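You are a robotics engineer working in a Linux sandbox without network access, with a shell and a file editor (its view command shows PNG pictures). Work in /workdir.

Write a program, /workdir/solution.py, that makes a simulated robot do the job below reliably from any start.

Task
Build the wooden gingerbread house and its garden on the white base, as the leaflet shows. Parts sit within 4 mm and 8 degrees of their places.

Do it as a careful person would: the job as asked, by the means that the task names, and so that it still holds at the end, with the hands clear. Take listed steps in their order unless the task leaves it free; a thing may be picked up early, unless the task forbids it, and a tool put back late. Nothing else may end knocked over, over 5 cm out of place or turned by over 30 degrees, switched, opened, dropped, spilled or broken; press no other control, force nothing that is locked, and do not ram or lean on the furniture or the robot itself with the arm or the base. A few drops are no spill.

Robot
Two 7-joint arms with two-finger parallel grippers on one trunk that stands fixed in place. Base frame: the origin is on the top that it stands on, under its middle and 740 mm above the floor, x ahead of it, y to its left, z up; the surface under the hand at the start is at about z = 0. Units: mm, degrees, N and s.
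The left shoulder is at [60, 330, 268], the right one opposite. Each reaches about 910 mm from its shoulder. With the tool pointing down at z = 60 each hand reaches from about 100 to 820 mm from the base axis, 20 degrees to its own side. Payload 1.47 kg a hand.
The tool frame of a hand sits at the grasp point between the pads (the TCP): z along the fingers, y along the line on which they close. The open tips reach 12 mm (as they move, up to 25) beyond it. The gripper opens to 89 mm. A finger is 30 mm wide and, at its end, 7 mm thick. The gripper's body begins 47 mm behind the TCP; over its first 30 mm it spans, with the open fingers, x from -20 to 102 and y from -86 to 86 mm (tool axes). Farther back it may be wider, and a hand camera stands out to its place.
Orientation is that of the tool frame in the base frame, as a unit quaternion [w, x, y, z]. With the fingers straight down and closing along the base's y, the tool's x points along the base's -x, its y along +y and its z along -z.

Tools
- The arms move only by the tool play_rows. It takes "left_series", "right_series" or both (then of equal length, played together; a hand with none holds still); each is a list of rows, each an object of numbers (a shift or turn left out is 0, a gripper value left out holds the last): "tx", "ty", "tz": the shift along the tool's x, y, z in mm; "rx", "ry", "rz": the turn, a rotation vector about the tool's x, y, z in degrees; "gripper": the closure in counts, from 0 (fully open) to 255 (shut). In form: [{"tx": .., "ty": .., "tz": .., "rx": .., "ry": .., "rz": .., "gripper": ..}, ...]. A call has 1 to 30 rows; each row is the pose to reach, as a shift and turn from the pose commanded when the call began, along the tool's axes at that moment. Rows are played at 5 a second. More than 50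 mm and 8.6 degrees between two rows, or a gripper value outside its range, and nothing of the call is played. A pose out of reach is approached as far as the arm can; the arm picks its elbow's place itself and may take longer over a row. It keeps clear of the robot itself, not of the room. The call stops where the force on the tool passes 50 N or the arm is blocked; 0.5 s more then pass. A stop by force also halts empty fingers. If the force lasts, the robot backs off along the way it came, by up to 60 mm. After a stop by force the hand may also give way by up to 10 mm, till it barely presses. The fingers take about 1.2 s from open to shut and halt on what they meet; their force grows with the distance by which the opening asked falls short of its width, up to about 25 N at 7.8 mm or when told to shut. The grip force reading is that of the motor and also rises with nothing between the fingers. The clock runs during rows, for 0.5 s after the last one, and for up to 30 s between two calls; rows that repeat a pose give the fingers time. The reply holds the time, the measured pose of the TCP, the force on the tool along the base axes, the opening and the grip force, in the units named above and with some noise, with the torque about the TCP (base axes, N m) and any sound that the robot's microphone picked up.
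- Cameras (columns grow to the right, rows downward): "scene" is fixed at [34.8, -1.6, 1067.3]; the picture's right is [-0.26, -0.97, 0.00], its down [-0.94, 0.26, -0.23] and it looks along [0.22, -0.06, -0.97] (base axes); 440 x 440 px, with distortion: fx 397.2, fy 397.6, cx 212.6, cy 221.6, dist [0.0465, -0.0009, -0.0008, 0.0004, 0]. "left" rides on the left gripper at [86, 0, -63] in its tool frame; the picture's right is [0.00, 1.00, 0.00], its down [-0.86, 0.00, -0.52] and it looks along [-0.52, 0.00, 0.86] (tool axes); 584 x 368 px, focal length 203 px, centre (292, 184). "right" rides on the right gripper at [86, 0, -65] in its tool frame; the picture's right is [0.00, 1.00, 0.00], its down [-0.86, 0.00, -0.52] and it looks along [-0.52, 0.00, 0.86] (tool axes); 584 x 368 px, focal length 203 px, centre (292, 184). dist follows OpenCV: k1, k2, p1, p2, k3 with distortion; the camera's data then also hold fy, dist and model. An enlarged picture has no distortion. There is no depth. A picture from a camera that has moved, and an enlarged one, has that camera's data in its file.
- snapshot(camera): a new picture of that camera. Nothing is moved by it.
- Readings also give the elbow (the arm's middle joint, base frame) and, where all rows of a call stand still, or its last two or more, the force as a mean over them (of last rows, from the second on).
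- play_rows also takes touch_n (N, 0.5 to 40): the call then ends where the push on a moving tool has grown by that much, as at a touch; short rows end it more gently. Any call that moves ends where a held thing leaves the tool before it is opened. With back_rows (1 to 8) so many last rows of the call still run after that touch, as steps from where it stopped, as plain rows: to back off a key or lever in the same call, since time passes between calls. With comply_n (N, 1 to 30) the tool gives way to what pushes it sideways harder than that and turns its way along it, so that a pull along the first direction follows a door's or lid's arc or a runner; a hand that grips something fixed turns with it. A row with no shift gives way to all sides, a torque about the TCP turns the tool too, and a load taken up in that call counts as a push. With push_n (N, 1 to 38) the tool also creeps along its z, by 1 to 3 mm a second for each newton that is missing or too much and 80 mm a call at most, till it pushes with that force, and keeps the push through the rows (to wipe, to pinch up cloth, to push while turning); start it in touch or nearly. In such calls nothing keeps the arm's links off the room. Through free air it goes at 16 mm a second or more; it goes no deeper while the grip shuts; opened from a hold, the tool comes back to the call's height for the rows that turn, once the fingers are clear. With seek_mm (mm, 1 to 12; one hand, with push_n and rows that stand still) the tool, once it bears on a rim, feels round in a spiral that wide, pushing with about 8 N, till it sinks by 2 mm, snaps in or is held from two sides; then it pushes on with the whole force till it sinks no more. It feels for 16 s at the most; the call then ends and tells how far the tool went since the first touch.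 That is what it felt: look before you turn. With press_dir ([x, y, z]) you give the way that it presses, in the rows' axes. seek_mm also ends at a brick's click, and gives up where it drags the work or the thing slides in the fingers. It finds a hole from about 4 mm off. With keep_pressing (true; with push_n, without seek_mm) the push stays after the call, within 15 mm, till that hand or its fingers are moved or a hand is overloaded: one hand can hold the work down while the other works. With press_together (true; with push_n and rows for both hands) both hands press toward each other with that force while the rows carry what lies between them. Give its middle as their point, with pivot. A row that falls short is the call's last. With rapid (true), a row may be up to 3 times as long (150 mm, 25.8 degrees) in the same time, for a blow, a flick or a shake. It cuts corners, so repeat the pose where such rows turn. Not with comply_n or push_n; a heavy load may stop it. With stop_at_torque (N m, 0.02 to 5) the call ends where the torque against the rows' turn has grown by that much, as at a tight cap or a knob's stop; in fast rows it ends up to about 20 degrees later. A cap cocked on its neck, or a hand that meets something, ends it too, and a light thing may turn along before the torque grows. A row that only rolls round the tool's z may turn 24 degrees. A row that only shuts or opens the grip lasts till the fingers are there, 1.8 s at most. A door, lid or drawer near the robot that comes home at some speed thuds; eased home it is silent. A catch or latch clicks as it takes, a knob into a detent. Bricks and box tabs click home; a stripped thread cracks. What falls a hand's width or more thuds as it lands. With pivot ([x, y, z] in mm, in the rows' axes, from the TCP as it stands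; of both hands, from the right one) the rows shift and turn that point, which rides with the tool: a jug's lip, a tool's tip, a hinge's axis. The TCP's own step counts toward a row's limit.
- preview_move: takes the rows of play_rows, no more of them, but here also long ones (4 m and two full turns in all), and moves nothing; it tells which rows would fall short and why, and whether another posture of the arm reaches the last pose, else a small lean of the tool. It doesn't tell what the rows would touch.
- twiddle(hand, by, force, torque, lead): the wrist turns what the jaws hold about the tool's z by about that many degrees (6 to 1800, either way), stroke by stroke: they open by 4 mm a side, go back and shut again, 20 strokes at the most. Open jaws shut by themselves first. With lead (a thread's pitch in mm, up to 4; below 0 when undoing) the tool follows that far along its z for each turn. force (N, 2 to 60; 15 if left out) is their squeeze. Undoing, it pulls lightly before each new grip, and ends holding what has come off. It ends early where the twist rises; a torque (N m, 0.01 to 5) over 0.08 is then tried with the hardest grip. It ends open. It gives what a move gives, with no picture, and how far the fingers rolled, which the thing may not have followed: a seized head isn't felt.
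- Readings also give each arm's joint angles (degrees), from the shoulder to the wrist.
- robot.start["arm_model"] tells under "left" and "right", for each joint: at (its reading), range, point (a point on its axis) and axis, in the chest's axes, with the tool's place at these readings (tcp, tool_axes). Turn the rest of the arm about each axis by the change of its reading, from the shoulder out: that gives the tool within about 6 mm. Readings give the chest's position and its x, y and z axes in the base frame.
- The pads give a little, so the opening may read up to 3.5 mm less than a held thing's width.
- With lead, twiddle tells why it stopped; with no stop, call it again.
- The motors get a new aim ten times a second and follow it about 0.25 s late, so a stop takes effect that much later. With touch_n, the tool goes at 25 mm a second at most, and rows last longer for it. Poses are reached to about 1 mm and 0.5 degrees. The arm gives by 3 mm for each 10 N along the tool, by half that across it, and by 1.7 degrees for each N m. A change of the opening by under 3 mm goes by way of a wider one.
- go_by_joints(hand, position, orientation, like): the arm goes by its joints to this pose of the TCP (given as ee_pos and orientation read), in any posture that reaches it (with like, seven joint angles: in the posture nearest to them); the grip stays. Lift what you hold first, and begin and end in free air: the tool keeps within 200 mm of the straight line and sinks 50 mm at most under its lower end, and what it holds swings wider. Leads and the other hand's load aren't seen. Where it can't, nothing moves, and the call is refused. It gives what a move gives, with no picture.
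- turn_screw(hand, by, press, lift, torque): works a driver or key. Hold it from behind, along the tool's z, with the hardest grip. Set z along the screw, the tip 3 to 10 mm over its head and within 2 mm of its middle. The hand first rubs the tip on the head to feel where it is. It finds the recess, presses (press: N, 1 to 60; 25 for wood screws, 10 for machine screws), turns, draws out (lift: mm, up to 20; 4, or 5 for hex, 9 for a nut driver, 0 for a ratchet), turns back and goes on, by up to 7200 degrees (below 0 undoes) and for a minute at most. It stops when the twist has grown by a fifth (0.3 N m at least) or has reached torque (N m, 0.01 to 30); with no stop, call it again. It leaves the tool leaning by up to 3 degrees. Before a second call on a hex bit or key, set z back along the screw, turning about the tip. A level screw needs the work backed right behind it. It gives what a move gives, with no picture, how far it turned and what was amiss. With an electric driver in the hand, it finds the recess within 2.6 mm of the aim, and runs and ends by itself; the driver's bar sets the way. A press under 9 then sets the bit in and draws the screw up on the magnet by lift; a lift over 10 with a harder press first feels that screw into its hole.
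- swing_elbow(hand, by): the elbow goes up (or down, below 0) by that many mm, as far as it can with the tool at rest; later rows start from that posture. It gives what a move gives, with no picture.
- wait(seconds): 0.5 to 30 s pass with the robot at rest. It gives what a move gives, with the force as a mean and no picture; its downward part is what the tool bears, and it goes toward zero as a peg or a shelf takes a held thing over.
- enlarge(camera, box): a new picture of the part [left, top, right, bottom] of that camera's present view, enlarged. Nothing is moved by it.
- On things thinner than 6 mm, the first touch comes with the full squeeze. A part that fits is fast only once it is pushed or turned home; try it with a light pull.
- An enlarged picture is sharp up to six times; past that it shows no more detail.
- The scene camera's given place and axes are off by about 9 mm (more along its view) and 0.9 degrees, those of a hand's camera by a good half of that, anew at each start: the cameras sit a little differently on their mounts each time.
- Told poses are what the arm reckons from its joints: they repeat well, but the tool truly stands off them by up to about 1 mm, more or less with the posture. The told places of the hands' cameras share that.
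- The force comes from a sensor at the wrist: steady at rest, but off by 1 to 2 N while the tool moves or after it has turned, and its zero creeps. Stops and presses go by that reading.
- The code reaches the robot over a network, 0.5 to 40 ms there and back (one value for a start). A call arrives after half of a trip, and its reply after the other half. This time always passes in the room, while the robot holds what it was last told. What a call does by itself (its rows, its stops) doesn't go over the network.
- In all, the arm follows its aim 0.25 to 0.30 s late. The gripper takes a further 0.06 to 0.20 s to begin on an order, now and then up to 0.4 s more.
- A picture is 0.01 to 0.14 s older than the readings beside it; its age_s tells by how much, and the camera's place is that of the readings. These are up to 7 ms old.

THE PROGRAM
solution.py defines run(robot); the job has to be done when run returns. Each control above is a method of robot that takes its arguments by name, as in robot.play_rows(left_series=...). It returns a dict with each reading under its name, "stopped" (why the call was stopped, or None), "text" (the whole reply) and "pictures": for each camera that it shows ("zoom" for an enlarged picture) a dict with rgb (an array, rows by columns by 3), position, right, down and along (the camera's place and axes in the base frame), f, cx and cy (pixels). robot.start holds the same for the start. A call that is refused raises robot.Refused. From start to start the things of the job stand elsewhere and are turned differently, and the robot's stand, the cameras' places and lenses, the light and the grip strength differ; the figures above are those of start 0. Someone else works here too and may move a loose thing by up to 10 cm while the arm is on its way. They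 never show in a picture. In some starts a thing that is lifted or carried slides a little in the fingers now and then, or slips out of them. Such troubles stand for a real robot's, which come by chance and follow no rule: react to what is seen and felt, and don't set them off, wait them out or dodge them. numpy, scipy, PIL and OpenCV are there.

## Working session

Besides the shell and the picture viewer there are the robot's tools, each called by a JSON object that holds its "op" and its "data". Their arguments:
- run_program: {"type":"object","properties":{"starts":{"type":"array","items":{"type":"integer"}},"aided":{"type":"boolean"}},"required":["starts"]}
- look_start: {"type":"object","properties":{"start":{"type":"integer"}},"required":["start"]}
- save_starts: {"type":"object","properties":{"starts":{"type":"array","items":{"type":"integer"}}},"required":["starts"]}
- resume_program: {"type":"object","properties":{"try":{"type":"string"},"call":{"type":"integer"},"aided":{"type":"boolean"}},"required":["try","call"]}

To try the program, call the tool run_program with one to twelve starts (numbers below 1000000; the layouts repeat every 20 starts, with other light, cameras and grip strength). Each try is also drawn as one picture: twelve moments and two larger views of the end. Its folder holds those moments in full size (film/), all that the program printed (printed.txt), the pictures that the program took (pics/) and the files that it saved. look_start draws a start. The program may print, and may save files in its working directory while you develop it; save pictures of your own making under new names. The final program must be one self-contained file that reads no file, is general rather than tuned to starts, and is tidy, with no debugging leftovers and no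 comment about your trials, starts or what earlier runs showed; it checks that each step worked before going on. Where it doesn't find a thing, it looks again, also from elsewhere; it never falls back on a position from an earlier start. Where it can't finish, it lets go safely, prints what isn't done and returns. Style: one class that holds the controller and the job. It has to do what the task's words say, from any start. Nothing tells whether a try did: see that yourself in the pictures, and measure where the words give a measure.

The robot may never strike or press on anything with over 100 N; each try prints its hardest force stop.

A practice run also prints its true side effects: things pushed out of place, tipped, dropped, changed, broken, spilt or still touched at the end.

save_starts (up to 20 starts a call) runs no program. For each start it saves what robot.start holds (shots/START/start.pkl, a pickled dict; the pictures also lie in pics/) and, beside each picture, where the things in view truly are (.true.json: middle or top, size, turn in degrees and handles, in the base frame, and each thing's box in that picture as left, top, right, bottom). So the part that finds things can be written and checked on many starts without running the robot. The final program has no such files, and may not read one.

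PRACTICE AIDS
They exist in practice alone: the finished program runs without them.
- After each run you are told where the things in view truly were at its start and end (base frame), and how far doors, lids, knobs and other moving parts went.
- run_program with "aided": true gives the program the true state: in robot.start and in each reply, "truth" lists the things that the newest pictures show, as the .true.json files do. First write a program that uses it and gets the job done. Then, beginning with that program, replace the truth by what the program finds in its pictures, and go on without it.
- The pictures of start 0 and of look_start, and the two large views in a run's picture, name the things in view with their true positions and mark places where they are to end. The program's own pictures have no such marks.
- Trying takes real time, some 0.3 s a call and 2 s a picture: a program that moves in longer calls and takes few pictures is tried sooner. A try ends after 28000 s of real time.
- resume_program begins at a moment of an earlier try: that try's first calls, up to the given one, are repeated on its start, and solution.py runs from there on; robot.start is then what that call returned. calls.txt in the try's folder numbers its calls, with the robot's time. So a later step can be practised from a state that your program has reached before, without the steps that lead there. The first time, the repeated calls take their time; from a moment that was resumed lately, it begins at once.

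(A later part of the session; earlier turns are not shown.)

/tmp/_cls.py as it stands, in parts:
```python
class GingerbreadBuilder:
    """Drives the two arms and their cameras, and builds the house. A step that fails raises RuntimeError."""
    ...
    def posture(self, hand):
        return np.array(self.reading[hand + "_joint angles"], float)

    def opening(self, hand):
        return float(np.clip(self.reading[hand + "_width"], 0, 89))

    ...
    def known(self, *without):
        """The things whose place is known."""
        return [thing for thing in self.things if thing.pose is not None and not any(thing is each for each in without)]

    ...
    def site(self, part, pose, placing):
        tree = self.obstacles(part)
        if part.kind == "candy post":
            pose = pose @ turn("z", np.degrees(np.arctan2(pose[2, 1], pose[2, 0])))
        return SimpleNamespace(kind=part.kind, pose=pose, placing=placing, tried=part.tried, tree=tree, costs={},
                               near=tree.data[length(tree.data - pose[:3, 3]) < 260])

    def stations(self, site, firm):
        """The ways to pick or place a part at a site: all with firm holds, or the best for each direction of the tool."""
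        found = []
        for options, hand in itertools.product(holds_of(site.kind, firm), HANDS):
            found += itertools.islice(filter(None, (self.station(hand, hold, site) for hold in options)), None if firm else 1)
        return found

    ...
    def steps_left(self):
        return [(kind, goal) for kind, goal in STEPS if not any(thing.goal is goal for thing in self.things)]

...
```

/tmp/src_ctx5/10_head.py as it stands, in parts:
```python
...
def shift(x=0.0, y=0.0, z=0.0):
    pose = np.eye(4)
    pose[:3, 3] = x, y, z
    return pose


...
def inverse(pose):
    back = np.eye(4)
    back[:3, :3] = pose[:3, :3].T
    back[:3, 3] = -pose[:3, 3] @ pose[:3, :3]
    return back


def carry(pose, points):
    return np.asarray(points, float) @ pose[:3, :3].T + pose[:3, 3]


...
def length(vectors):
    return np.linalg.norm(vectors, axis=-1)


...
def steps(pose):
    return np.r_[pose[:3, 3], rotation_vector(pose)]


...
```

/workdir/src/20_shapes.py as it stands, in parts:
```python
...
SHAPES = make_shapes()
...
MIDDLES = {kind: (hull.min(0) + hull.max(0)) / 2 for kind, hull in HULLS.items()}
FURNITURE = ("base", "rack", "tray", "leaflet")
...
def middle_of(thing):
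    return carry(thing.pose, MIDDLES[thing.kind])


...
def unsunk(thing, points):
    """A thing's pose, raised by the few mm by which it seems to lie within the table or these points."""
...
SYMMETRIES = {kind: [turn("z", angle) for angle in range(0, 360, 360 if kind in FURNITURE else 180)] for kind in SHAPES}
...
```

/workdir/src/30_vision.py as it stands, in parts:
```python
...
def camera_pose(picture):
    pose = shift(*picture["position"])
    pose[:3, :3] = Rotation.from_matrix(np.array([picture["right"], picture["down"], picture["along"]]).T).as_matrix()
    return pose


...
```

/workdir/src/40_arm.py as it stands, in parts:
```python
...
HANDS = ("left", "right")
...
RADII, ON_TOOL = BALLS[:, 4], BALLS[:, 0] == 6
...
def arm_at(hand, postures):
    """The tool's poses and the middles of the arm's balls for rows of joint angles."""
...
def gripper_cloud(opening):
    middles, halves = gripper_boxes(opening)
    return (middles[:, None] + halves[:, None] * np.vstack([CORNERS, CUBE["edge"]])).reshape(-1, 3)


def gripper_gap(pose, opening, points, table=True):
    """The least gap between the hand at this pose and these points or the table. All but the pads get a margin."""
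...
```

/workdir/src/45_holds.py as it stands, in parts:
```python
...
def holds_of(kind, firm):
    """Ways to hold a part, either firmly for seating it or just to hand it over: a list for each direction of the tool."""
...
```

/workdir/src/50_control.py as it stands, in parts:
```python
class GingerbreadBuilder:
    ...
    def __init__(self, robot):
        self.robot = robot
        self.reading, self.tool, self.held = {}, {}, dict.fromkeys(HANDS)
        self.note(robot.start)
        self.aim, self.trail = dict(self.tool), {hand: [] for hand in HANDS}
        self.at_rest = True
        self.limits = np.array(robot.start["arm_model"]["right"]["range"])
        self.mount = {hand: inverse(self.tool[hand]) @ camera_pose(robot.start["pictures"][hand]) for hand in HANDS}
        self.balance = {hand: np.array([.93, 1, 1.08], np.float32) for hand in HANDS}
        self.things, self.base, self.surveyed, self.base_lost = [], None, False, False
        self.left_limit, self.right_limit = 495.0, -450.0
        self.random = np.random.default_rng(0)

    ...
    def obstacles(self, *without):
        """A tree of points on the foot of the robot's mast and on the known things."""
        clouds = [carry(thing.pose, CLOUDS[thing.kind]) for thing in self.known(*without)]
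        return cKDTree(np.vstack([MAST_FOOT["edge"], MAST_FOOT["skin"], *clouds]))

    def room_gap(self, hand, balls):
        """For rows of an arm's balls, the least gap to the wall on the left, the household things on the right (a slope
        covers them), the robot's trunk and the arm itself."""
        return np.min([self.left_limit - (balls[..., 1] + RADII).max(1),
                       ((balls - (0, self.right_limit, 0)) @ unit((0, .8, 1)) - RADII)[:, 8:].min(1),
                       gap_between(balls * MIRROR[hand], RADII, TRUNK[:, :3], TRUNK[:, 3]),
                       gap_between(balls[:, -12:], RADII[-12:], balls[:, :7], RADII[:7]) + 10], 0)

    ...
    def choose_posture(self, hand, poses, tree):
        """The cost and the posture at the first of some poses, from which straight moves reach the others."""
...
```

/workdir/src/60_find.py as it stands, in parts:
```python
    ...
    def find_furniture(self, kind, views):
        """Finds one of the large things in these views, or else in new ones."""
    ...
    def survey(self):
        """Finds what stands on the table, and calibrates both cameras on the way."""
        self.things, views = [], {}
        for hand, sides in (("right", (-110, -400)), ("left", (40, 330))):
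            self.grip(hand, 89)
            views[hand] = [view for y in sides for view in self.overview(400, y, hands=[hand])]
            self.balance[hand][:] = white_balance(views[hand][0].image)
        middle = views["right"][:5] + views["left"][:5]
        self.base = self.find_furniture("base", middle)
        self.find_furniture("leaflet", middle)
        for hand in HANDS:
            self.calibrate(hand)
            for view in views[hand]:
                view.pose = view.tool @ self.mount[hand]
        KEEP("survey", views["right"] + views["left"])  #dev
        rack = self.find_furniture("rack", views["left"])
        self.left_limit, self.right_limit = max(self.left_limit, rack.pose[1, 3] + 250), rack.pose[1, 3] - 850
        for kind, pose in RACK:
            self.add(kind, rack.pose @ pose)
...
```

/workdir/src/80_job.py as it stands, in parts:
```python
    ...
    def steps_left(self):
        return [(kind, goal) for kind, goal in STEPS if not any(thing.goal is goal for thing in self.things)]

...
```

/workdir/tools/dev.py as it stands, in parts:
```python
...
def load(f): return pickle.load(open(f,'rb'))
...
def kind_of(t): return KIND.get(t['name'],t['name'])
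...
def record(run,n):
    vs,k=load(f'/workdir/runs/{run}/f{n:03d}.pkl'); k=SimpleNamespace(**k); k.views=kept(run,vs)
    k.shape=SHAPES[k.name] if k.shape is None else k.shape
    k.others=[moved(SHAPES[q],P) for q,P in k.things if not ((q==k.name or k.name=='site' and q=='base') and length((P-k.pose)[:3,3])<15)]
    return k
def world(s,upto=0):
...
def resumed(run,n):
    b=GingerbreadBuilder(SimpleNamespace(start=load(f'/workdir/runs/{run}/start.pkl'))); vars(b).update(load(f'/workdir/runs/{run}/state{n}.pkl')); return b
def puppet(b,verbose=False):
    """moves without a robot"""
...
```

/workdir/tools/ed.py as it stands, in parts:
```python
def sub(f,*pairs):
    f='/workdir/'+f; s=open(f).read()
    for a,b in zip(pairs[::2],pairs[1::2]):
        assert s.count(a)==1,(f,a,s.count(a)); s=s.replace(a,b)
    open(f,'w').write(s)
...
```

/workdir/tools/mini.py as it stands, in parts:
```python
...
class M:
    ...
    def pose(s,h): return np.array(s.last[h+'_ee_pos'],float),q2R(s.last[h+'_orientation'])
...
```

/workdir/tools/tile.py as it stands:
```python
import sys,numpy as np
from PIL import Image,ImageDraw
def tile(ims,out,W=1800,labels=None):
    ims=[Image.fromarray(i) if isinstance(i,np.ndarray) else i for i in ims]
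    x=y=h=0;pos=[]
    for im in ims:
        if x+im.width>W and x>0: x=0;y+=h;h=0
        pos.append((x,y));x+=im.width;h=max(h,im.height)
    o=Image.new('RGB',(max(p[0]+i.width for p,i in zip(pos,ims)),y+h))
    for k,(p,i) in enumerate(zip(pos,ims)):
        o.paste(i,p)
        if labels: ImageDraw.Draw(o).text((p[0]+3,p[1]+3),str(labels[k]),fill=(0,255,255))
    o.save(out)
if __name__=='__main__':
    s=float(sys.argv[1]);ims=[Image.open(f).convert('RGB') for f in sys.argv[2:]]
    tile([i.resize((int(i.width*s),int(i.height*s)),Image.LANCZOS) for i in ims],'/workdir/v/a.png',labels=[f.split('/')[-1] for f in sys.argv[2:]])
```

```bash
cd /workdir && cat tools/hooks.py tools/dev.py tools/drops.py tools/brief.sh tools/par.sh tools/ed.py tools/show.py tools/t_plan.py tools/t_plan2.py tools/t_find.py
```

```text
# ======== dev hooks
import pickle,os,time,traceback
np.set_printoptions(suppress=True,precision=2,linewidth=200)
DEV=SimpleNamespace(calls=0,n=0,time=0,t0=time.time())
def _f(x): return '%.2f'%x if isinstance(x,(float,np.floating)) else '['+' '.join('%.2f'%v for v in x.ravel())+']' if isinstance(x,np.ndarray) else str(x)
def LOG(*a):
    with open('log.txt','a') as f: f.write('%d %.0fs '%(DEV.calls,DEV.time)+' '.join(map(_f,a))+'\n')
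def STATE(b,h): return 'F%s M%s w%.1f'%(b.reading[h+'_force'],b.reading[h+'_moment'],b.reading[h+'_width'])
def _pack(v):
    if not hasattr(v,'file'):
        DEV.v=getattr(DEV,'v',0)+1; v.file='v%04d.pkl'%DEV.v; pickle.dump(dict(vars(v),image=v.raw,raw=None),open(v.file,'wb'))
    return v.file
def KEEP(name,views,/,**k): pickle.dump(([_pack(v) for v in views],k),open(name+'.pkl','wb'))
def SHOW(tag,views,shape,fit,others=(),prior=None,about=None):
    DEV.n+=1; name=shape if isinstance(shape,str) else 'site'; sh=SHAPES[shape] if isinstance(shape,str) else shape
    LOG('#%d'%DEV.n,tag,name,'%.2f(%.2f %.2f) n%d'%(fit.score,fit.outline,fit.skin,fit.points),'' if prior is None else steps(inverse(about)@fit.pose@inverse(prior)@about))
    b=DEV.b
    KEEP('f%03d'%DEV.n,views,tag=tag,name=name,shape=None if isinstance(shape,str) else sh,pose=fit.pose,prior=prior,about=about,doubt=fit.doubt,tool=dict(b.tool),
         things=[(t.kind,t.pose) for t in b.known()])
def SAVE(b,tag):
    LOG('save',tag); pickle.dump(dict({k:v for k,v in vars(b).items() if k not in('robot','view_of')},reading={k:v for k,v in b.reading.items() if k!='pictures'}),open('state%d.pkl'%DEV.calls,'wb'))
class Spy:
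    def __init__(s,r): s._r=r; s.start=r.start; s.Refused=r.Refused
    def __getattr__(s,n):
        def call(**k):
            DEV.calls+=1; r=getattr(s._r,n)(**k); DEV.time=r.get('time',DEV.time)
            if r.get('stopped') and 'touch_n' not in k: LOG('STOP',n,r['stopped'][:100])
            snd=[l for l in r['text'].split('\n') if 'sound' in l.lower() or 'thud' in l]
            if snd: LOG('SOUND',snd,[x for x in r if x not in s.start])
            if r.get('truth'): DEV.truth=r['truth']
            return r
        return call
def run(robot):
    spy=Spy(robot)
    if RESUME:
        spy.start=dict(pickle.load(open(os.path.dirname(RESUME)+'/start.pkl','rb')))
    pickle.dump(spy.start,open('start.pkl','wb'))
    b=DEV.b=GingerbreadBuilder(spy); vo=b.view_of
    def view_of(h,p):
        v=vo(h,p); v.raw=np.asarray(p['rgb'],np.uint8); return v
    b.view_of=view_of
    if RESUME:
        vars(b).update(pickle.load(open(RESUME,'rb'))); DEV.calls=int(RESUME.split('state')[-1][:-4]); b.at_rest=False; b.rest()
    try: globals().get('experiment',GingerbreadBuilder.build)(b)
    except Exception: print(traceback.format_exc()[-200:]); LOG('CRASH',traceback.format_exc())
    LOG('end, real %.0f s'%(time.time()-DEV.t0))
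import sys,glob,pickle,json,time
sys.path.insert(0,'/workdir/tools')
for f in sorted(glob.glob('/workdir/src/[0-8]*.py')): exec(compile(open(f).read(),f,'exec')) if not f.split('/')[-1].startswith(('5','6','7','8')) else None
_c=''.join(open(f).read() for f in sorted(glob.glob('/workdir/src/[5-8]*.py')))
open('/tmp/_cls.py','w').write(_c); exec(compile(_c,'/tmp/_cls.py','exec'))
from tile import tile
from PIL import Image
np.set_printoptions(suppress=True,precision=2,linewidth=170)
def load(f): return pickle.load(open(f,'rb'))
KIND={'snow base':'base','toy door':'door','cookie figure':'figure','icing ridge':'ridge','wall board':'rack','roof board':'tray','gingerbread house leaflet':'leaflet'}
def kind_of(t): return KIND.get(t['name'],t['name'])
def true_pose(t):
    return shift(*t['centre'])@turn('z',t['yaw'])@shift(*-MIDDLES[kind_of(t)])
def mkview(d):
    v=SimpleNamespace(**d); v.raw=d['image']; v.whole=d['focal']<210; v.image=cv2.GaussianBlur(np.asarray(d['image'],np.float32),(0,0),.7); return v
def survey(s):
    views,truth=load(f'/workdir/data/s{s}.pkl'); return [mkview(d) for d in views],[t for t in truth if kind_of(t) in SHAPES]
def overlay(v,placed,others=(),k=2,crop=True,pad=25,size=None,cols=((0,255,255),(255,0,255),(0,255,0))):
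    es=[edges_in(v,p,list(others),np.eye(4)) for p in placed]
    allp=np.vstack([e.places for e in es]+[np.zeros((0,2))])
    if crop and len(allp):
        lo=np.maximum(allp.min(0)-pad,0).astype(int); hi=np.minimum(allp.max(0)+pad,v.size).astype(int)
    else: lo=np.array([0,0]); hi=v.size
    if size: k=size/max(hi-lo)
    raw=v.raw if hasattr(v,'raw') else np.clip(v.image,0,255).astype(np.uint8)
    im=cv2.resize(np.ascontiguousarray(raw[lo[1]:hi[1],lo[0]:hi[0]]),None,fx=k,fy=k,interpolation=cv2.INTER_CUBIC)
    for i,e in enumerate(es):
        for p in e.places:
            q=((p-lo+.5)*k-.5)
            cv2.circle(im,tuple((q*16).round().astype(int).tolist()),10,cols[i%len(cols)],-1,cv2.LINE_AA,4)
    return im
def balance_from(v,pose):
    sh=moved(SHAPES['base'],pose); pts=sh['skin'][(sh['paint']==WHITE)&(sh['outward'][:,2]>.9)]
    c=pixels_at(v.image,project(v,pts[in_sight(v,pts,[])])[0]); return np.median(c[:,1:2]/c,0)
def balanced(s):
    views,truth=survey(s); P=true_pose([t for t in truth if kind_of(t)=='base'][0])
    b={v.hand:balance_from(v,P) for v in views if v.tag[-3:]=='110' and v.focal<250}
    for v in views: v.balance=b[v.hand]
    return views,truth
def blank():
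    b=GingerbreadBuilder.__new__(GingerbreadBuilder); b.things=[]; b.held=dict.fromkeys(HANDS); return b
def rough_cal(views,truth):
    from scipy.optimize import least_squares
    for h in HANDS:
        obs=[]
        for v in views:
            if v.hand!=h: continue
            for t in truth:
                k=kind_of(t)
                if k in('base','roof panel','side wall') and t['tilt']==0:
                    P=true_pose(t); r=fit_shape(SHAPES[k],P,[v],[],[6,6,4,.5,.5,1],P)
                    if r.score>.5 and r.points>200:
                        pts=some(SHAPES[k]['edge'],20); obs.append((v,carry(P,pts),project(v,carry(r.pose,pts))[0]))
        f=lambda x: np.concatenate([(project(SimpleNamespace(pose=v.told@nudge(x),focal=v.focal,centre=v.centre),a)[0]-b).ravel() for v,a,b in obs]+[x/[2,2,2,.2,.2,.2]])
        x=least_squares(f,np.zeros(6),loss='soft_l1').x
        for v in views:
            if v.hand==h: v.pose=v.told@nudge(x)
def LOG(*a): pass
SHOW=KEEP=SAVE=STATE=LOG
def kept(run,vs): return [mkview(load(f'/workdir/runs/{run}/{d}') if isinstance(d,str) else d) for d in vs]
def record(run,n):
    vs,k=load(f'/workdir/runs/{run}/f{n:03d}.pkl'); k=SimpleNamespace(**k); k.views=kept(run,vs)
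    k.shape=SHAPES[k.name] if k.shape is None else k.shape
    k.others=[moved(SHAPES[q],P) for q,P in k.things if not ((q==k.name or k.name=='site' and q=='base') and length((P-k.pose)[:3,3])<15)]
    return k
def world(s,upto=0):
    b=GingerbreadBuilder(SimpleNamespace(start=load(f'/workdir/shots/{s}/start.pkl')))
    truth=[t for t in load(f'/workdir/data/truth{s}.pkl') if kind_of(t) in SHAPES]; found=load(f'/workdir/data/found{s}.pkl')
    for t in truth:
        k=kind_of(t); P=true_pose(t)
        if t['tilt']>1 or k=='leaflet': P=min([f for f in found if f.kind==k],key=lambda f:length(carry(f.pose,MIDDLES[k])-t['centre'])).pose
        th=b.add(k,flat(P) if k in FURNITURE else P)
        if k=='base': b.base=th
    if not any(t.kind=='rack' for t in b.things): b.add('rack',flat([f for f in found if f.kind=='rack'][0].pose))
    b.left_limit=max(495,[t for t in b.things if t.kind=='rack'][0].pose[1,3]+250)
    b.right_limit=[t for t in b.things if t.kind=='rack'][0].pose[1,3]-850
    for k,G in STEPS[:upto]:
        t=[t for t in b.things if t.kind==k and t.goal is None][0]; t.pose=b.base.pose@G; t.goal=G
    return b
def resumed(run,n):
    b=GingerbreadBuilder(SimpleNamespace(start=load(f'/workdir/runs/{run}/start.pkl'))); vars(b).update(load(f'/workdir/runs/{run}/state{n}.pkl')); return b
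def puppet(b,verbose=False):
    """moves without a robot"""
    def at(hand,q): b.reading[hand+'_joint angles']=q; b.tool[hand]=b.aim[hand]=arm_at(hand,q)[0][0]; b.held[hand] and setattr(b.held[hand],'pose',b.tool[hand]@b.held[hand].in_hand)
    def follow(hand,way):
        for q in way:
            if verbose:
                P,B=arm_at(hand,np.linspace(b.posture(hand),q,30)); o=OTHER[hand]
                print('  ',hand,q.round(),P[-1,:3,3].round(),'arm gap %.0f room %.0f'%(gap_between(B,RADII,arm_at(o,b.posture(o))[1],RADII).min(),b.room_gap(hand,B).min()),'zmin %.0f zmax %.0f'%(P[:,2,3].min(),P[:,2,3].max()))
            at(hand,q); b.trail[hand].append(q); b.legs=getattr(b,'legs',0)+1
        return []
    def move(hand,*P,**k):
        if verbose: print('   move',hand,P[-1][:3,3].round())
        b.escapes=getattr(b,'escapes',0)+1; q=postures_for(hand,P[-1],1); at(hand,q[length(q-b.posture(hand)).argmin()])
    b.follow=follow; b.at=at; b.move=move; return b
def rehearse(b,part,st,stat=None):
    """runs a plan with the puppet"""
    def slide(hand,P):
        q=postures_for(hand,P,1); b.at(hand,q[length(q-b.posture(hand)).argmin()])
    for i,s in enumerate(st[:-1]):
        if i: b.go(OTHER[s.hand],*s.giver_poses)
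        b.go(s.hand,*s.poses); slide(s.hand,s.poses[1]); b.held=dict.fromkeys(HANDS); b.held[s.hand]=part; part.in_hand=inverse(s.hold.pose)
        slide(OTHER[s.hand],s.giver_poses[1]) if i else slide(s.hand,s.poses[2])
    s=st[-1]; b.go(s.hand,*s.poses); slide(s.hand,s.poses[1]); b.held[s.hand]=None; slide(s.hand,s.poses[2])
def tell(p): return ''.join(s.hand[0].upper() for s in p.stations[:-1])+'%.0f/%.0f:%.0f'%(*[np.degrees(np.arccos(min(-s.poses[1][2,2],1))) for s in (p.stations[0],p.stations[-1])],p.cost)
def layout(s): return [t for t in load(f'/workdir/data/truth{s%20}.pkl') if kind_of(t) in SHAPES]
def surveys():
    return [f.split('/')[-2] for f in sorted(glob.glob('/workdir/runs/*/survey.pkl'))]
def survey_views(name):
    """right 10, left 10"""
    if name.isdigit():
        views,truth=survey(int(name)); bal={v.hand:white_balance(v.image) for v in views if v.tag[-3:]=='110' and v.whole}
        for v in views: v.balance=bal[v.hand]
        f=f'/workdir/data/cal{name}.pkl'; views=[v for v in views if v.tag!='base']
        if not glob.glob(f): rough_cal(views,truth); pickle.dump([v.pose for v in views],open(f,'wb'))
        for v,P in zip(views,load(f)): v.pose=P
        return int(name),sorted(views,key=lambda v:v.hand=='left')
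    return int(name.split('start')[1]),kept(name,load(f'/workdir/runs/{name}/survey.pkl')[0])
def drop(s,n):
    run=f'028_start{s}'; vs,k=load(f'/workdir/runs/{run}/drop{n}.pkl'); k=SimpleNamespace(**k); k.views=kept(run,vs)
    k.b=blank(); k.b.things=[t for t in k.things if not hasattr(t,'fake')]; k.name=f'{s}.{n}'; return k
DROPS=[(int(f.split('start')[1].split('/')[0]),int(f[-5])) for f in sorted(glob.glob('/workdir/runs/028_start*/drop?.pkl'))]
def experiment(b):
    """practice: lets each part fall once soon after it is lifted"""
    rng=np.random.default_rng(int(np.sum(b.robot.start['pictures']['scene']['rgb'].astype(int)))); lift=b.lift
    def dropping(h,goal):
        lift(h,goal); part=b.held[h]
        if hasattr(part,'dropped') or rng.random()<SKIP.get(part.kind,0): return
        part.dropped=True; to=goal[:3,3]-part.pose[:3,3]; f=rng.uniform(0,1)**2*.5; up=(rng.uniform(40,90) if part.kind in PLATES else rng.uniform(0,50))*(f>.04)
        b.move(h,shift(z=up)@b.aim[h],shift(*to[:2]*f,up)@b.aim[h]@spin(rng.normal(size=3)*(6,6,25)*min(3*f+.2,1)))
        b.held[h]=None; b.lose(part); b.grip(h,b.opening(h)+12); b.robot.wait(seconds=1)
        raise RuntimeError('drop')
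    GingerbreadBuilder.lift=staticmethod(dropping)
    global print; print=lambda s: 'Trouble' in s or __import__('builtins').print(s)
    b.build()
SKIP={'roof panel':.5}
#!/bin/bash
# brief.sh run-prefix : one line per start
for d in /workdir/runs/$1*; do python3 - $d <<'P'
import sys,re
d=sys.argv[1]; out=[]; cur=None
for l in open(d+'/log.txt'):
    w=l.split()
    if '=====' in l:
        m=re.search(r'===== (.*) ((?:left|right|-)+) (\d+)',l); cur=[w[0]+':'+m[1][:4]+''.join(x[0].upper() for x in m[2].split('-'))+(m[3] if int(m[3])>200 else ''),0]; out.append(cur)
    elif ' lower ' in l and cur: cur[1]+=1
    elif 'NOTE find' in l:
        x=[float(a) for a in re.findall(r'-?\d+\.\d+',l)]; out.append(['f%.2f(%.0f,%.0f,%.0f|%.1f)'%(max(x[1:3]),*x[3:6],x[8]),None])
    elif re.search('STOP|SOUND|FAIL|Error|end,|NOTE',l) and 'raise' not in l:
        t=re.sub(r"FAIL |the |NOTE ",'',' '.join(w[2:])); out.append(['<'+w[0]+' '+t[:90 if 'Error' in l else 38]+'>',None])
res=[]
for a,n in out:
    a+=('' if n in(None,0,1) else 'x%d'%n)
    if not res or res[-1]!=a: res.append(a)
print(d.split('/')[-1],' '.join(res)[:1800])
P
done
#!/bin/bash
# par.sh script  a b c ... : runs on two cores
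export OMP_NUM_THREADS=1 OPENBLAS_NUM_THREADS=1; f=$1; shift; A=(); B=(); i=0
for x in "$@"; do if ((i%2)); then B+=($x); else A+=($x); fi; i=$((i+1)); done
python3 $f ${A[@]} >/tmp/o1 2>&1 & python3 $f ${B[@]} >/tmp/o2 2>&1; wait; cat /tmp/o1 /tmp/o2
def sub(f,*pairs):
    f='/workdir/'+f; s=open(f).read()
    for a,b in zip(pairs[::2],pairs[1::2]):
        assert s.count(a)==1,(f,a,s.count(a)); s=s.replace(a,b)
    open(f,'w').write(s)
def between(f,a,b,new):
    f='/workdir/'+f; s=open(f).read(); assert s.count(a)==1,(a,s.count(a)); i=s.index(a); j=s.index(b,i+1) if b else len(s)
    open(f,'w').write(s[:i]+new+s[j:])
exec(open('/workdir/tools/dev.py').read())
# show.py size run n n [run n ..]  (n or n:k for view k)
size=int(sys.argv[1]); ims=[]; lab=[]
for a in sys.argv[2:]:
    if 'start' in a: run=a; continue
    n=int(a.split(':')[0]); k=record(run,n)
    for v in ([k.views[int(a.split(':')[1])]] if ':' in a else k.views[-2:]): ims.append(overlay(v,[moved(k.shape,k.pose)],k.others,size=size,crop=False)); lab.append(f'{run[-2:]} {n} {k.tag} {k.name}')
tile(ims,'/workdir/v/a.png',labels=lab)
exec(open('/workdir/tools/dev.py').read())
for s in map(int,sys.argv[1:]):
    b=puppet(world(s)); out=[]; t0=time.time()
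    for k,G in STEPS:
        c=[t for t in b.things if t.kind==k and t.goal is None]
        if not c: out.append(k[:4]+'?'); t=b.add(k,None); t.pose=b.base.pose@G; t.goal=G; continue
        ok=[(p,t) for t in c for p in [b.plan(t,b.base.pose@G)] if p]
        if not ok: t=c[0]; out.append(k[:6].upper()+' NONE')
        else:
            p,t=min(ok,key=lambda p:p[0].cost)
            if p.cost>150: out.append(k[:4]+' '+tell(p))
            try: rehearse(b,t,p.stations)
            except RuntimeError as e: out.append('<%s %s %s>'%(k,tell(p),e)); b.held=dict.fromkeys(HANDS)
        t.pose=b.base.pose@G; t.goal=G
    print(s,' '.join(out),'legs %d esc %d %.0fs'%(b.legs,getattr(b,'escapes',0),time.time()-t0),flush=True)
exec(open('/workdir/tools/dev.py').read())
for a in sys.argv[1:]:
    s,n=map(int,a.split('.')); f=f'/workdir/data/drop{a}.pkl'
    if not glob.glob(f): continue
    d=load(f); i=max(j for j,(k,_) in enumerate(STEPS) if k==d.kind); b=puppet(world(s)); t0=time.time()
    old=[t for t in drop(s,n).b.known() if t.kind==d.kind]
    same=sorted([t for t in b.things if t.kind==d.kind],key=lambda t:-min([length(middle_of(t)-middle_of(o)) for o in old],default=0)); part=same[0]; part.pose=d.pose
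    for k,G in STEPS[:i]:
        t=([t for t in b.things if t.kind==k and t.goal is None and t is not part] or [b.add(k,None)])[0]; t.pose=b.base.pose@G; t.goal=G
    clash=cKDTree(np.vstack([carry(t.pose,CLOUDS[t.kind]) for t in b.built()[1:]])).query(carry(d.pose,CLOUDS[d.kind]))[0].min()<2.5
    if clash: print(a,d.kind,'clash',end=' | '); continue
    p=b.plan(part,b.base.pose@STEPS[i][1]); msg=tell(p) if p else 'NONE'
    if p:
        try: rehearse(b,part,p.stations)
        except RuntimeError as e: msg+=' <%s>'%e
    print(a,d.kind,'%.0f'%np.degrees(np.arccos(d.pose[2,2])),msg,'%.0fs'%(time.time()-t0),end=' | ',flush=True)
exec(open('/workdir/tools/dev.py').read())
for name in sys.argv[1:]:
    s,V=survey_views(name); w=world(s%20); b=world(s%20); b.things=[t for t in b.things if t.kind in('base','rack','leaflet')+PLATES]; t0=time.time()
    R=[v for v in V if v.hand=='right']; L=[v for v in V if v.hand=='left']; loose=R+L[:len(L)//2]
    b.find_tray(R); out=['tray(%.0f %.0f %.0f)'%tuple(steps(b.things[-1].pose)[[0,1,5]]) if b.things[-1].kind=='tray' else 'NO TRAY']
    if name.isdigit() and b.things[-1].kind=='tray':
        f=f'/workdir/data/found{s}.pkl'; F=[t for t in load(f) if t.kind!='tray']+[b.things[-1]]; pickle.dump(F,open(f,'wb'))
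    for kind in ("roof panel", "ridge", "candy post", "chimney"):
        fits=[f for f in b.discover(kind,loose) if f.score>.15]
        for fit in fits[:1+(kind in('roof panel','candy post'))]:
            old=fit.score
            if len(RESTS[kind])>1: fit=max(fit,b.fit_anyhow(kind,loose,middle_of(fit),(20,20,25)),key=score_of)
            b.add(kind,fit.pose); e=min([misfit(kind,fit.pose,t.pose) for t in w.things if t.kind==kind],key=lambda m:m[0],default=np.zeros(2))
            if (e>(7,14)).any(): out.append('%s %.2f>%.2f(%.0f,%.0f)'%(kind[:4],old,fit.score,*e))
    print(s%20,name[-3:],*out,'%.0fs'%(time.time()-t0),flush=True)
```

```bash
cd /workdir && cat > /tmp/a.py <<'E'
exec(open('/workdir/tools/dev.py').read())
for s in range(20):
    b=world(s); d={t.kind:steps(t.pose)[[0,1,5]].round() for t in b.things if t.kind in FURNITURE}
    o=[(t['name'][:10],np.round(t['centre'][:2]).astype(int).tolist()) for t in load(f'/workdir/data/truth{s}.pkl') if kind_of(t) not in SHAPES and 'centre' in t]
    print(s,*[k[:4]+str(v.astype(int).tolist()) for k,v in d.items()],o)
E
python3 /tmp/a.py; ls runs/030_start3 | grep -v pkl; ls runs/030_start3/film | head -20; grep -n STOP runs/030_start3/log.txt | head
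```

```text
0 base[306, -91, -178] rack[361, 214, -95] leaf[529, -24, -89] []
1 base[295, -77, 0] leaf[516, -104, -89] rack[347, 182, -90] []
2 base[184, 154, 0] rack[371, 407, -87] tray[360, -130, -89] []
3 base[333, 22, -89] leaf[533, 30, -90] rack[367, 318, -89] []
4 base[284, 24, 0] leaf[533, 31, -90] rack[352, 314, -91] []
5 base[313, 64, 2] rack[355, 320, -90] []
6 base[336, 26, -89] rack[366, 316, -86] leaf[533, 31, -90] []
7 base[237, -26, -17] leaf[483, -20, -90] rack[325, 266, -90] []
8 base[280, -101, -175] rack[362, 209, -86] tray[355, -360, -90] []
9 base[355, 130, -90] leaf[530, 145, -91] tray[355, -160, -90] rack[359, 402, -89] [('napkin', [345, -479])]
10 base[207, -47, 3] leaf[533, -70, -90] rack[360, 207, -89] []
11 base[328, 39, -91] leaf[524, 14, -89] rack[364, 316, -90] []
12 base[363, -63, -92] rack[355, 220, -90] leaf[527, -100, -92] []
13 base[273, -87, -167] leaf[482, -94, -89] rack[307, 196, -88] []
14 base[374, 199, -1] rack[343, 495, -80] [('napkin', [345, -379])]
15 base[304, -69, -16] leaf[483, -113, -89] rack[305, 223, -88] []
16 base[266, 75, -94] leaf[483, 80, -90] rack[309, 361, -94] [('napkin', [295, -529])]
17 base[308, -118, -18] leaf[484, -119, -90] rack[316, 169, -90] []
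18 base[265, 15, 174] leaf[533, 30, -90] rack[362, 301, -85] []
19 base[306, 21, 5] rack[348, 310, -83] leaf[535, 24, -90] []
calls.txt
film
film.png
log.txt
pics
printed.txt
solution.py
00_0s.png
01_40s.png
02_118s.png
03_179s.png
04_247s.png
05_344s.png
06_555s.png
07_772s.png
08_957s.png
09_1125s.png
10_1396s.png
11_1594s.png
165:442 642s STOP go_by_joints stopped (left hand): the force on the tool passed its limit at 61 N (the readings are from after the
188:519 751s STOP go_by_joints stopped (left hand): the force on the tool passed its limit at 60 N (the readings are from after the
282:808 1136s STOP go_by_joints stopped (left hand): the force on the tool passed its limit at 59 N (the readings are from after the
305:885 1238s STOP go_by_joints stopped (left hand): the force on the tool passed its limit at 68 N (the readings are from after the
328:962 1360s STOP go_by_joints stopped (left hand): the force on the tool passed its limit at 61 N (the readings are from after the
345:1027 1450s STOP go_by_joints stopped (left hand): the force on the tool passed its limit at 62 N (the readings are from after the
```

View /workdir/runs/030_start3/film.png

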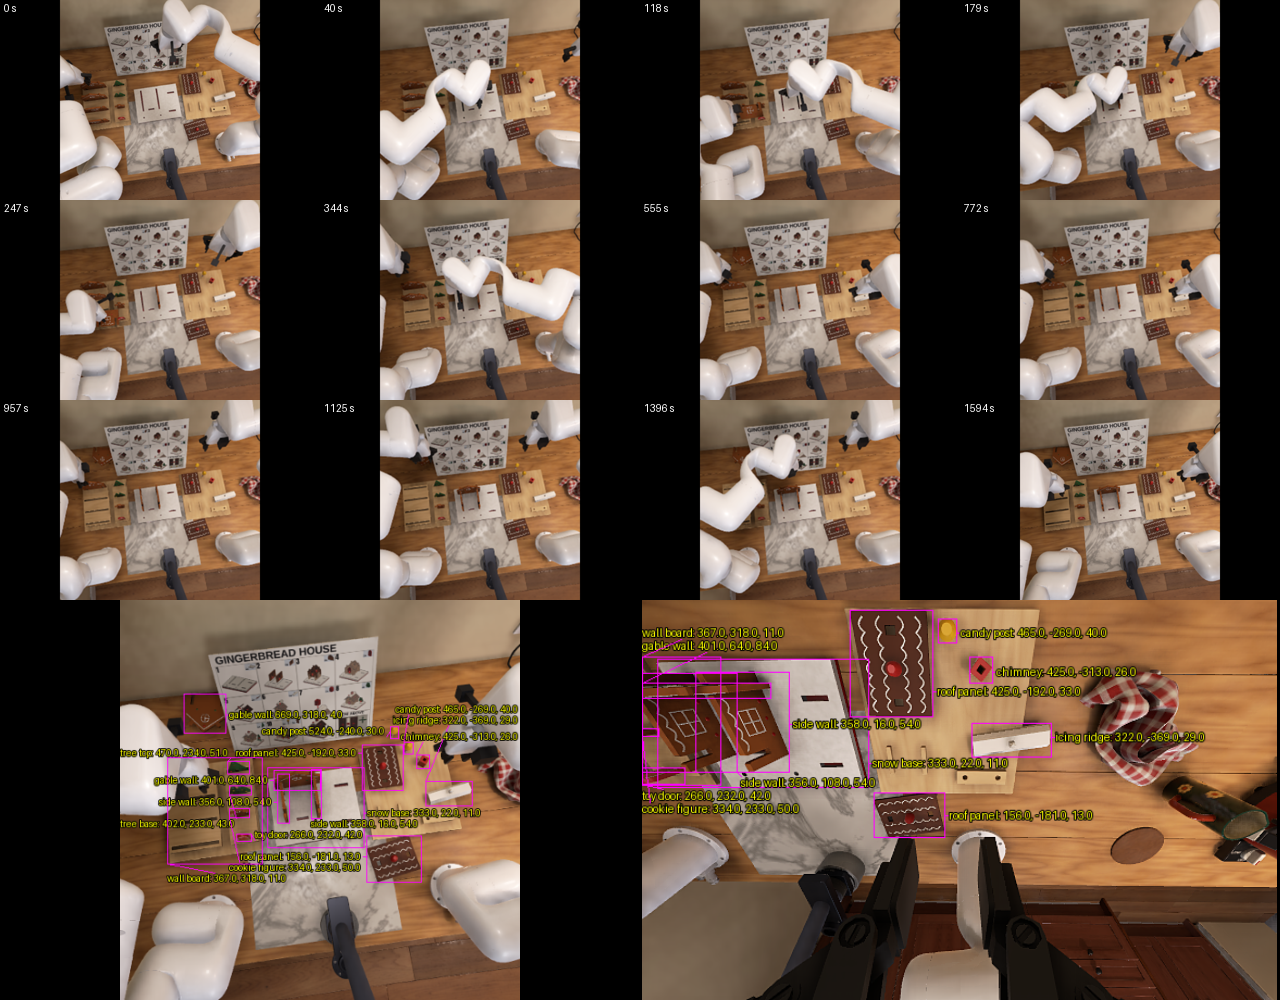

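```bash
cd /workdir && cat > /tmp/a.py <<'E'
exec(open('/workdir/tools/dev.py').read())
for n in (442,519,808,885,962,1027):
    b=resumed('030_start3',n); P,B=arm_at('left',b.posture('left')); g=carry(P[0],gripper_cloud(b.opening('left')))
    print(n,P[0][:3,3],'cloud max x',g[g[:,0].argmax()],'balls',(B[0][:,0]+RADII).max().round(),(B[0][:,1]+RADII).max().round(),b.left_limit,b.reading['left_force'])
print(b.reading['text'][:900])
print([(t.kind,steps(t.pose).round()) for t in b.known() if t.kind in FURNITURE])
E
python3 /tmp/a.py
```

```text
442 [661.33 302.77 328.72] cloud max x [757.74 249.84 384.84] balls 756.0 447.0 567.2520087583348 [-0.2, -1.3, -0.4]
519 [656.09 294.22 327.52] cloud max x [756.66 250.17 383.99] balls 755.0 443.0 567.2520087583348 [-0.4, -1.2, 0.0]
808 [660.9  302.64 327.22] cloud max x [757.61 249.83 382.91] balls 756.0 447.0 567.2520087583348 [-0.1, -1.1, -0.7]
885 [660.39 299.97 323.81] cloud max x [755.31 244.84 380.34] balls 753.0 445.0 567.2520087583348 [-0.9, -2.6, -3.8]
962 [656.08 292.54 327.33] cloud max x [756.71 248.78 383.93] balls 755.0 443.0 567.2520087583348 [-0.6, -1.1, -0.4]
1027 [660.82 302.39 328.66] cloud max x [757.1  249.98 385.49] balls 755.0 448.0 567.2520087583348 [-0.9, -0.7, -0.3]
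time: 1450.4
left_ee_pos: [661.0, 301.7, 329.1]
left_orientation: [-0.015, 0.944, -0.328, 0.025]
left_force: [-0.9, -0.7, -0.3]
left_moment: [0.09, -0.08, 0.01]
left_width: 59.7
left_grip_force: 0.0
left_joint angles: [2.8, 23.5, 0.3, 70.2, -1.1, 83.1, -35.1]
left_elbow: [225.0, 321.9, 515.9]
right_ee_pos: [499.5, -250.2, 309.9]
right_orientation: [-0.001, 1.0, 0.0, 0.001]
right_force: [0.6, -3.1, 0.3]
right_moment: [0.45, 0.05, -0.02]
right_width: 60.0
right_grip_force: 0.0
right_joint angles: [8.0, -6.6, 2.1, 110.7, 0.3, 75.7, 10.0]
right_elbow: [78.2, -325.0, 564.8]
chest position: [0.1, 0.2, 268.0]
chest axes: [[1.0, -0.0001, -0.0001], [0.0001, 1.0, 0.0], [0.0001, 0.0, 1.0]]
stops so far: 6, the hardest at 68 N
stopped (left hand): the force on the tool passed its limit at 62 N (the readings are from after the stop); the commanded pose is now the measured one
[('base', array([333.,  22.,  -0.,   0.,   0., -89.])), ('leaflet', array([533.,  34.,   0.,  -0.,  -0., -90.])), ('rack', array([366., 317.,   0.,   0.,   0., -89.])), ('tray', array([ 353., -261.,    0.,   -0.,   -0.,  -90.]))]
```

```bash
cd /workdir && cat > /tmp/a.py <<'E'
exec(open('/workdir/tools/dev.py').read())
ims=[];lab=[]
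for s in (0,1,2,3,7,8,13,14,15,16,17,19):
    p=load(f'/workdir/shots/{s}/start.pkl')['pictures']['scene']; P=camera_pose(p)
    X,Y=np.mgrid[900:-200:-4,700:-700:-4]; pts=carry(inverse(P),np.dstack([X,Y,0*X]).reshape(-1,3))
    uv=cv2.projectPoints(pts,np.zeros(3),np.zeros(3),np.array([[p['f'],0,p['cx']],[0,p.get('fy',p['f']),p['cy']],[0,0,1]]),np.array(p['dist']))[0].reshape(*X.shape,2).astype(np.float32)
    im=cv2.remap(np.asarray(p['rgb'],np.uint8),uv,None,cv2.INTER_LINEAR)
    for x,c in((760,(255,0,0)),(710,(0,255,0)),(0,(0,255,255)),(-50,(0,0,255))): im[(900-x)//4,::6]=c
    ims.append(im);lab.append(str(s))
tile(ims,'/workdir/v/a.png',labels=lab)
E
python3 /tmp/a.py; cat tools/tile.py
```

```text
import sys,numpy as np
from PIL import Image,ImageDraw
def tile(ims,out,W=1800,labels=None):
    ims=[Image.fromarray(i) if isinstance(i,np.ndarray) else i for i in ims]
    x=y=h=0;pos=[]
    for im in ims:
        if x+im.width>W and x>0: x=0;y+=h;h=0
        pos.append((x,y));x+=im.width;h=max(h,im.height)
    o=Image.new('RGB',(max(p[0]+i.width for p,i in zip(pos,ims)),y+h))
    for k,(p,i) in enumerate(zip(pos,ims)):
        o.paste(i,p)
        if labels: ImageDraw.Draw(o).text((p[0]+3,p[1]+3),str(labels[k]),fill=(0,255,255))
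    o.save(out)
if __name__=='__main__':
    s=float(sys.argv[1]);ims=[Image.open(f).convert('RGB') for f in sys.argv[2:]]
    tile([i.resize((int(i.width*s),int(i.height*s)),Image.LANCZOS) for i in ims],'/workdir/v/a.png',labels=[f.split('/')[-1] for f in sys.argv[2:]])
```

View /workdir/v/a.png

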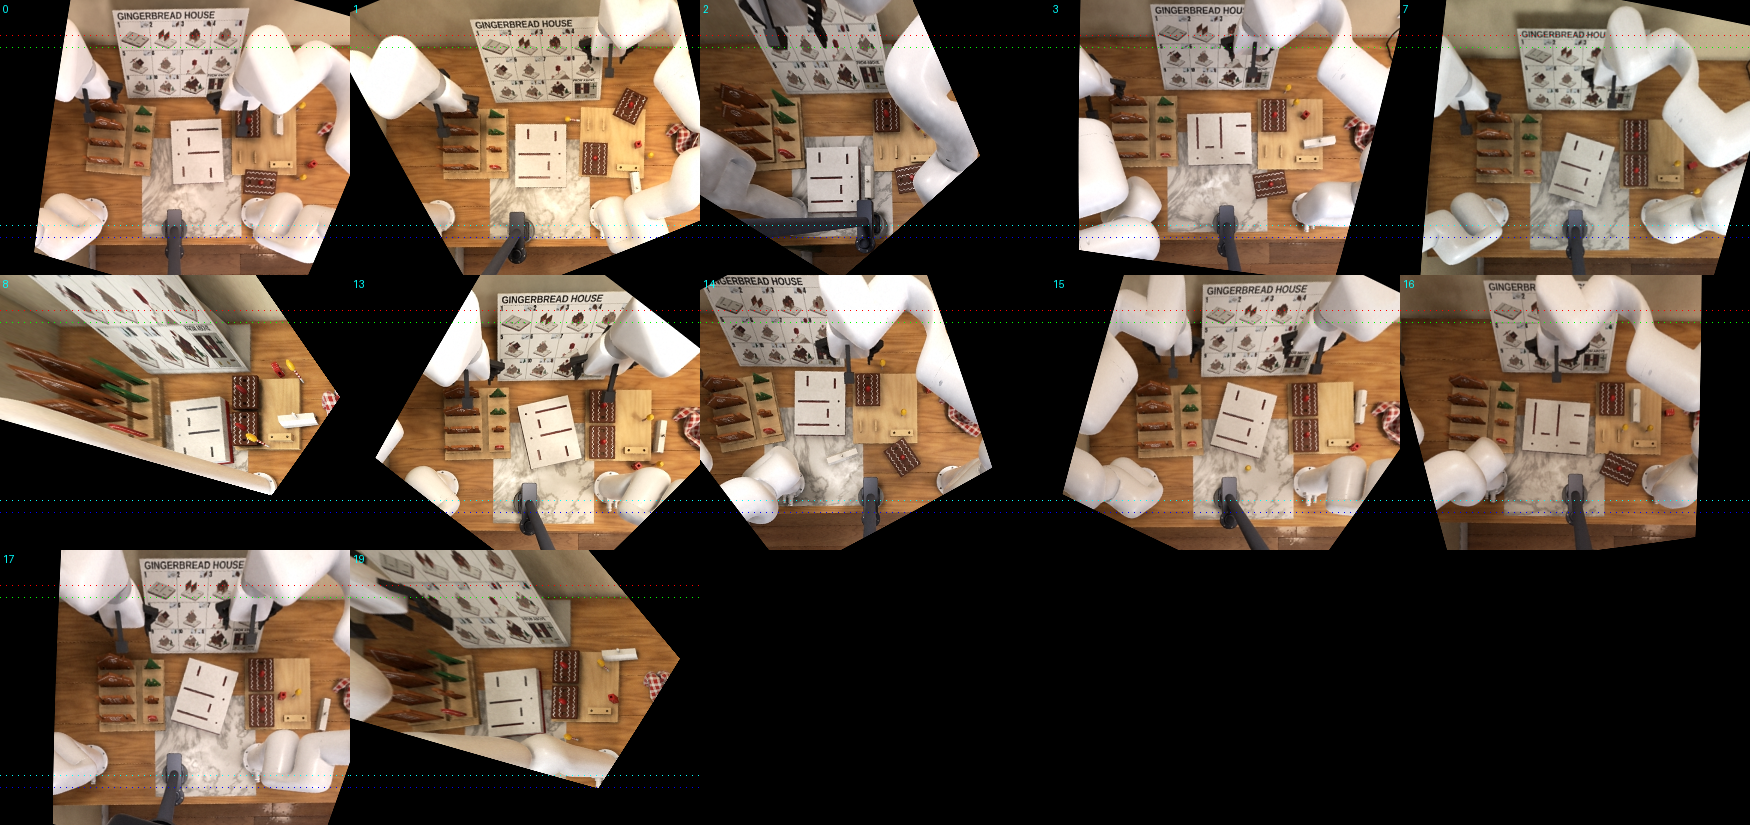

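```bash
cd /workdir && python3 - <<'E'
exec(open('/workdir/tools/ed.py').read())
sub('src/50_control.py','self.left_limit, self.right_limit = 495.0, -450.0','self.front_limit, self.left_limit, self.right_limit = 700.0, 495.0, -450.0',
'''the least gap to the wall on the left, the household things on the right (a slope
        covers them), the robot's trunk and the arm itself."""
        return np.min([self.left_limit - (balls[..., 1] + RADII).max(1),''','''the least gap to the walls ahead and on the left, the household things on the right
        (a slope covers them), the robot's trunk and the arm itself."""
        return np.min([self.front_limit - (balls[..., 0] + RADII).max(1), self.left_limit - (balls[..., 1] + RADII).max(1),''')
sub('src/60_find.py','''        self.find_furniture("leaflet", middle)
''','''        self.front_limit = np.clip(self.find_furniture("leaflet", middle).pose[0, 3] + 222, 700, 755)
''')
E
cat > /tmp/a.py <<'E'
exec(open('/workdir/tools/dev.py').read())
for run,n,kind in (('030_start0',568,'door'),('030_start13',184,'side wall'),('030_start5',201,'side wall')):
    b=resumed(run,n); 
    L=[l for l in open(f'/workdir/runs/{run}/log.txt') if int(l.split()[0])<=n and '#' in l][-2:]
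    ks=[record(run,int(l.split('#')[1].split()[0])) for l in L]; sc=[float(l.split('(')[0].split()[-1]) for l in L]
    parts=[t for t in b.things if t.kind==kind and t.goal is None]; pose=ks[int(np.argmax(sc))].pose
    part=min(parts,key=lambda t:length(t.last_place-carry(pose,MIDDLES[kind]))); part.pose=pose
    for t in parts:
        if t is not part: t.pose=[P for q,P in ks[0].things if q==kind and length(carry(P,MIDDLES[kind])-t.last_place)<3][0]
    pickle.dump((vars(b)|{'robot':None},b.things.index(part) if False else [t is part for t in b.things].index(True)),open(f'/workdir/data/stuck_{run}.pkl','wb'))
    goal=b.base.pose@b.steps_left()[0][1]
    src=b.site(part,unsunk(part,b.obstacles(part).data),False); tg=b.site(part,goal,True)
    print(run,kind,steps(pose),'picks',len(b.stations(src,True)),len(b.stations(src,False)),'places',len(b.stations(tg,True)))
    for options in holds_of(kind,False):
        best=None
        for h in options:
            for tw in SYMMETRIES[kind]:
                T=src.pose@tw@h.pose
                if T[2,2]<-.2:
                    g=max(min(gripper_gap(T@shift(z=-k),o,src.near) for k in(0,35)) for o in h.openings)
                    if best is None or g>best[0]: best=(g,h.width,T[2,2],T)
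        if best and best[0]>-1.5: print('   gap %.1f width %.0f z %.2f'%best[:3],[b.choose_posture(hd,[best[3]@shift(z=-75),best[3]],src.tree)[0] for hd in HANDS])
E
python3 /tmp/a.py
```

```text
030_start0 door [311.81  72.78  10.07 -58.48 -74.82  50.17] picks 0 0 places 0
   gap -1.2 width 34 z -0.94 [np.float64(26.596310732461596), np.float64(75.17721023367397)]
   gap -1.2 width 34 z -0.94 [np.float64(48.264289539437456), np.float64(106.56474599164346)]
   gap -1.2 width 34 z -0.94 [np.float64(44.09631731485644), np.float64(114.28701845126062)]
   gap -1.2 width 34 z -0.94 [np.float64(21.95654924766422), np.float64(107.66352659340777)]
030_start13 side wall [194.25 210.91  28.41 -75.34 -89.21  66.95] picks 0 0 places 0
   gap 5.2 width 79 z -0.96 [inf, inf]
   gap 5.2 width 79 z -0.96 [inf, inf]
   gap 5.2 width 79 z -0.96 [inf, inf]
   gap 5.2 width 79 z -0.96 [inf, inf]
   gap 4.6 width 13 z -0.96 [np.float64(406.89809137795476), np.float64(139.85170753090438)]
   gap 4.6 width 13 z -0.96 [np.float64(384.4665871455526), np.float64(116.25170753090373)]
   gap 4.4 width 13 z -0.96 [inf, inf]
   gap 4.4 width 13 z -0.96 [inf, inf]
   gap 4.0 width 79 z -0.69 [inf, inf]
   gap 7.8 width 79 z -0.97 [inf, inf]
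   gap 7.8 width 79 z -0.97 [inf, inf]
   gap 7.8 width 79 z -0.97 [inf, inf]
   gap 7.8 width 79 z -0.97 [inf, inf]
   gap 4.0 width 79 z -0.69 [inf, inf]
030_start5 side wall [317.26 372.31  19.77  44.22  44.08  82.45] picks 0 0 places 0
   gap 1.2 width 79 z -0.83 [inf, inf]
   gap 1.2 width 79 z -0.83 [inf, inf]
   gap 1.2 width 79 z -0.83 [inf, inf]
   gap 1.2 width 79 z -0.83 [inf, inf]
   gap -0.1 width 13 z -0.83 [inf, inf]
   gap -0.1 width 13 z -0.83 [inf, inf]
   gap -0.5 width 13 z -0.83 [inf, inf]
   gap -0.5 width 13 z -0.83 [inf, inf]
   gap 1.8 width 79 z -0.45 [inf, inf]
   gap 1.8 width 79 z -0.45 [inf, inf]
```

```bash
cd /workdir && python3 - <<'E'
exec(open('/workdir/tools/ed.py').read())
sub('src/80_job.py','any(thing.goal is goal for thing in self.things)','any(np.array_equal(thing.goal, goal) for thing in self.things)')
E
cat >> tools/dev.py <<'E'
def stuck(run):
    d,i=load(f'/workdir/data/stuck_{run}.pkl'); b=GingerbreadBuilder(SimpleNamespace(start=load(f'/workdir/runs/{run}/start.pkl'))); r=b.robot; vars(b).update(d); b.robot=r
    return puppet(b),b.things[i],b.base.pose@b.steps_left()[0][1]
E
cat > /tmp/a.py <<'E'
exec(open('/workdir/tools/dev.py').read())
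for run in ('030_start0','030_start13','030_start5'):
    b,part,goal=stuck(run)
    src=b.site(part,unsunk(part,b.obstacles(part).data),False); tg=b.site(part,goal,True)
    print(run,part.kind,'picks',len(b.stations(src,True)),len(b.stations(src,False)),'places',len(b.stations(tg,True)),len(part.tried),[round(v) for v in src.costs.values() if v<1e9], middle_of(part))
b,part,goal=stuck('030_start13'); kind=part.kind
src=b.site(part,unsunk(part,b.obstacles(part).data),False)
for options in holds_of(kind,False):
    for h in options:
        for tw in SYMMETRIES[kind]:
            T=src.pose@tw@h.pose
            if T[2,2]<-.2 and h.width==13.4: print(T[:3,3],h.openings,[round(gripper_gap(T@shift(z=-k),o,src.near),1) for k in(0,35) for o in h.openings+[h.width]],b.choose_posture('right',[T@shift(z=-75),T,shift(z=45)@T],src.tree)[0])
E
python3 /tmp/a.py | head -40
```

```text
030_start0 door picks 0 0 places 22 0 [] [280.47  75.83   9.58]
030_start13 side wall picks 0 0 places 150 0 [] [152.73 203.77  16.07]
030_start5 side wall picks 0 0 places 150 0 [] [353.9  372.43  43.95]
[135.71 144.78  32.4 ] [np.float64(15.600000000000001)] [3.3, 3.4, 10.0, 10.0] 190.13796097903094
[135.34 144.72  33.7 ] [np.float64(15.600000000000001)] [4.6, 4.7, 10.0, 10.0] 190.59791760981477
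[127.77 143.42  31.45] [np.float64(15.600000000000001)] [2.4, 2.4, 10.0, 10.0] 183.8204157014984
[135.71 144.78  32.4 ] [np.float64(15.600000000000001)] [3.3, 3.4, 10.0, 10.0] 165.73796097902954
[135.34 144.72  33.7 ] [np.float64(15.600000000000001)] [4.6, 4.7, 10.0, 10.0] 166.19791760981386
[127.77 143.42  31.45] [np.float64(15.600000000000001)] [2.4, 2.4, 10.0, 10.0] 159.3902492053219
[117.04 253.79  32.19] [np.float64(15.600000000000001)] [3.1, 3.1, 10.0, 10.0] inf
[116.66 253.73  33.49] [np.float64(15.600000000000001)] [4.4, 4.4, 10.0, 10.0] inf
[109.09 252.43  31.24] [np.float64(15.600000000000001)] [2.2, 2.2, 10.0, 10.0] inf
[117.04 253.79  32.19] [np.float64(15.600000000000001)] [3.1, 3.1, 10.0, 10.0] inf
[116.66 253.73  33.49] [np.float64(15.600000000000001)] [4.4, 4.4, 10.0, 10.0] inf
[109.09 252.43  31.24] [np.float64(15.600000000000001)] [2.2, 2.2, 10.0, 10.0] inf
```

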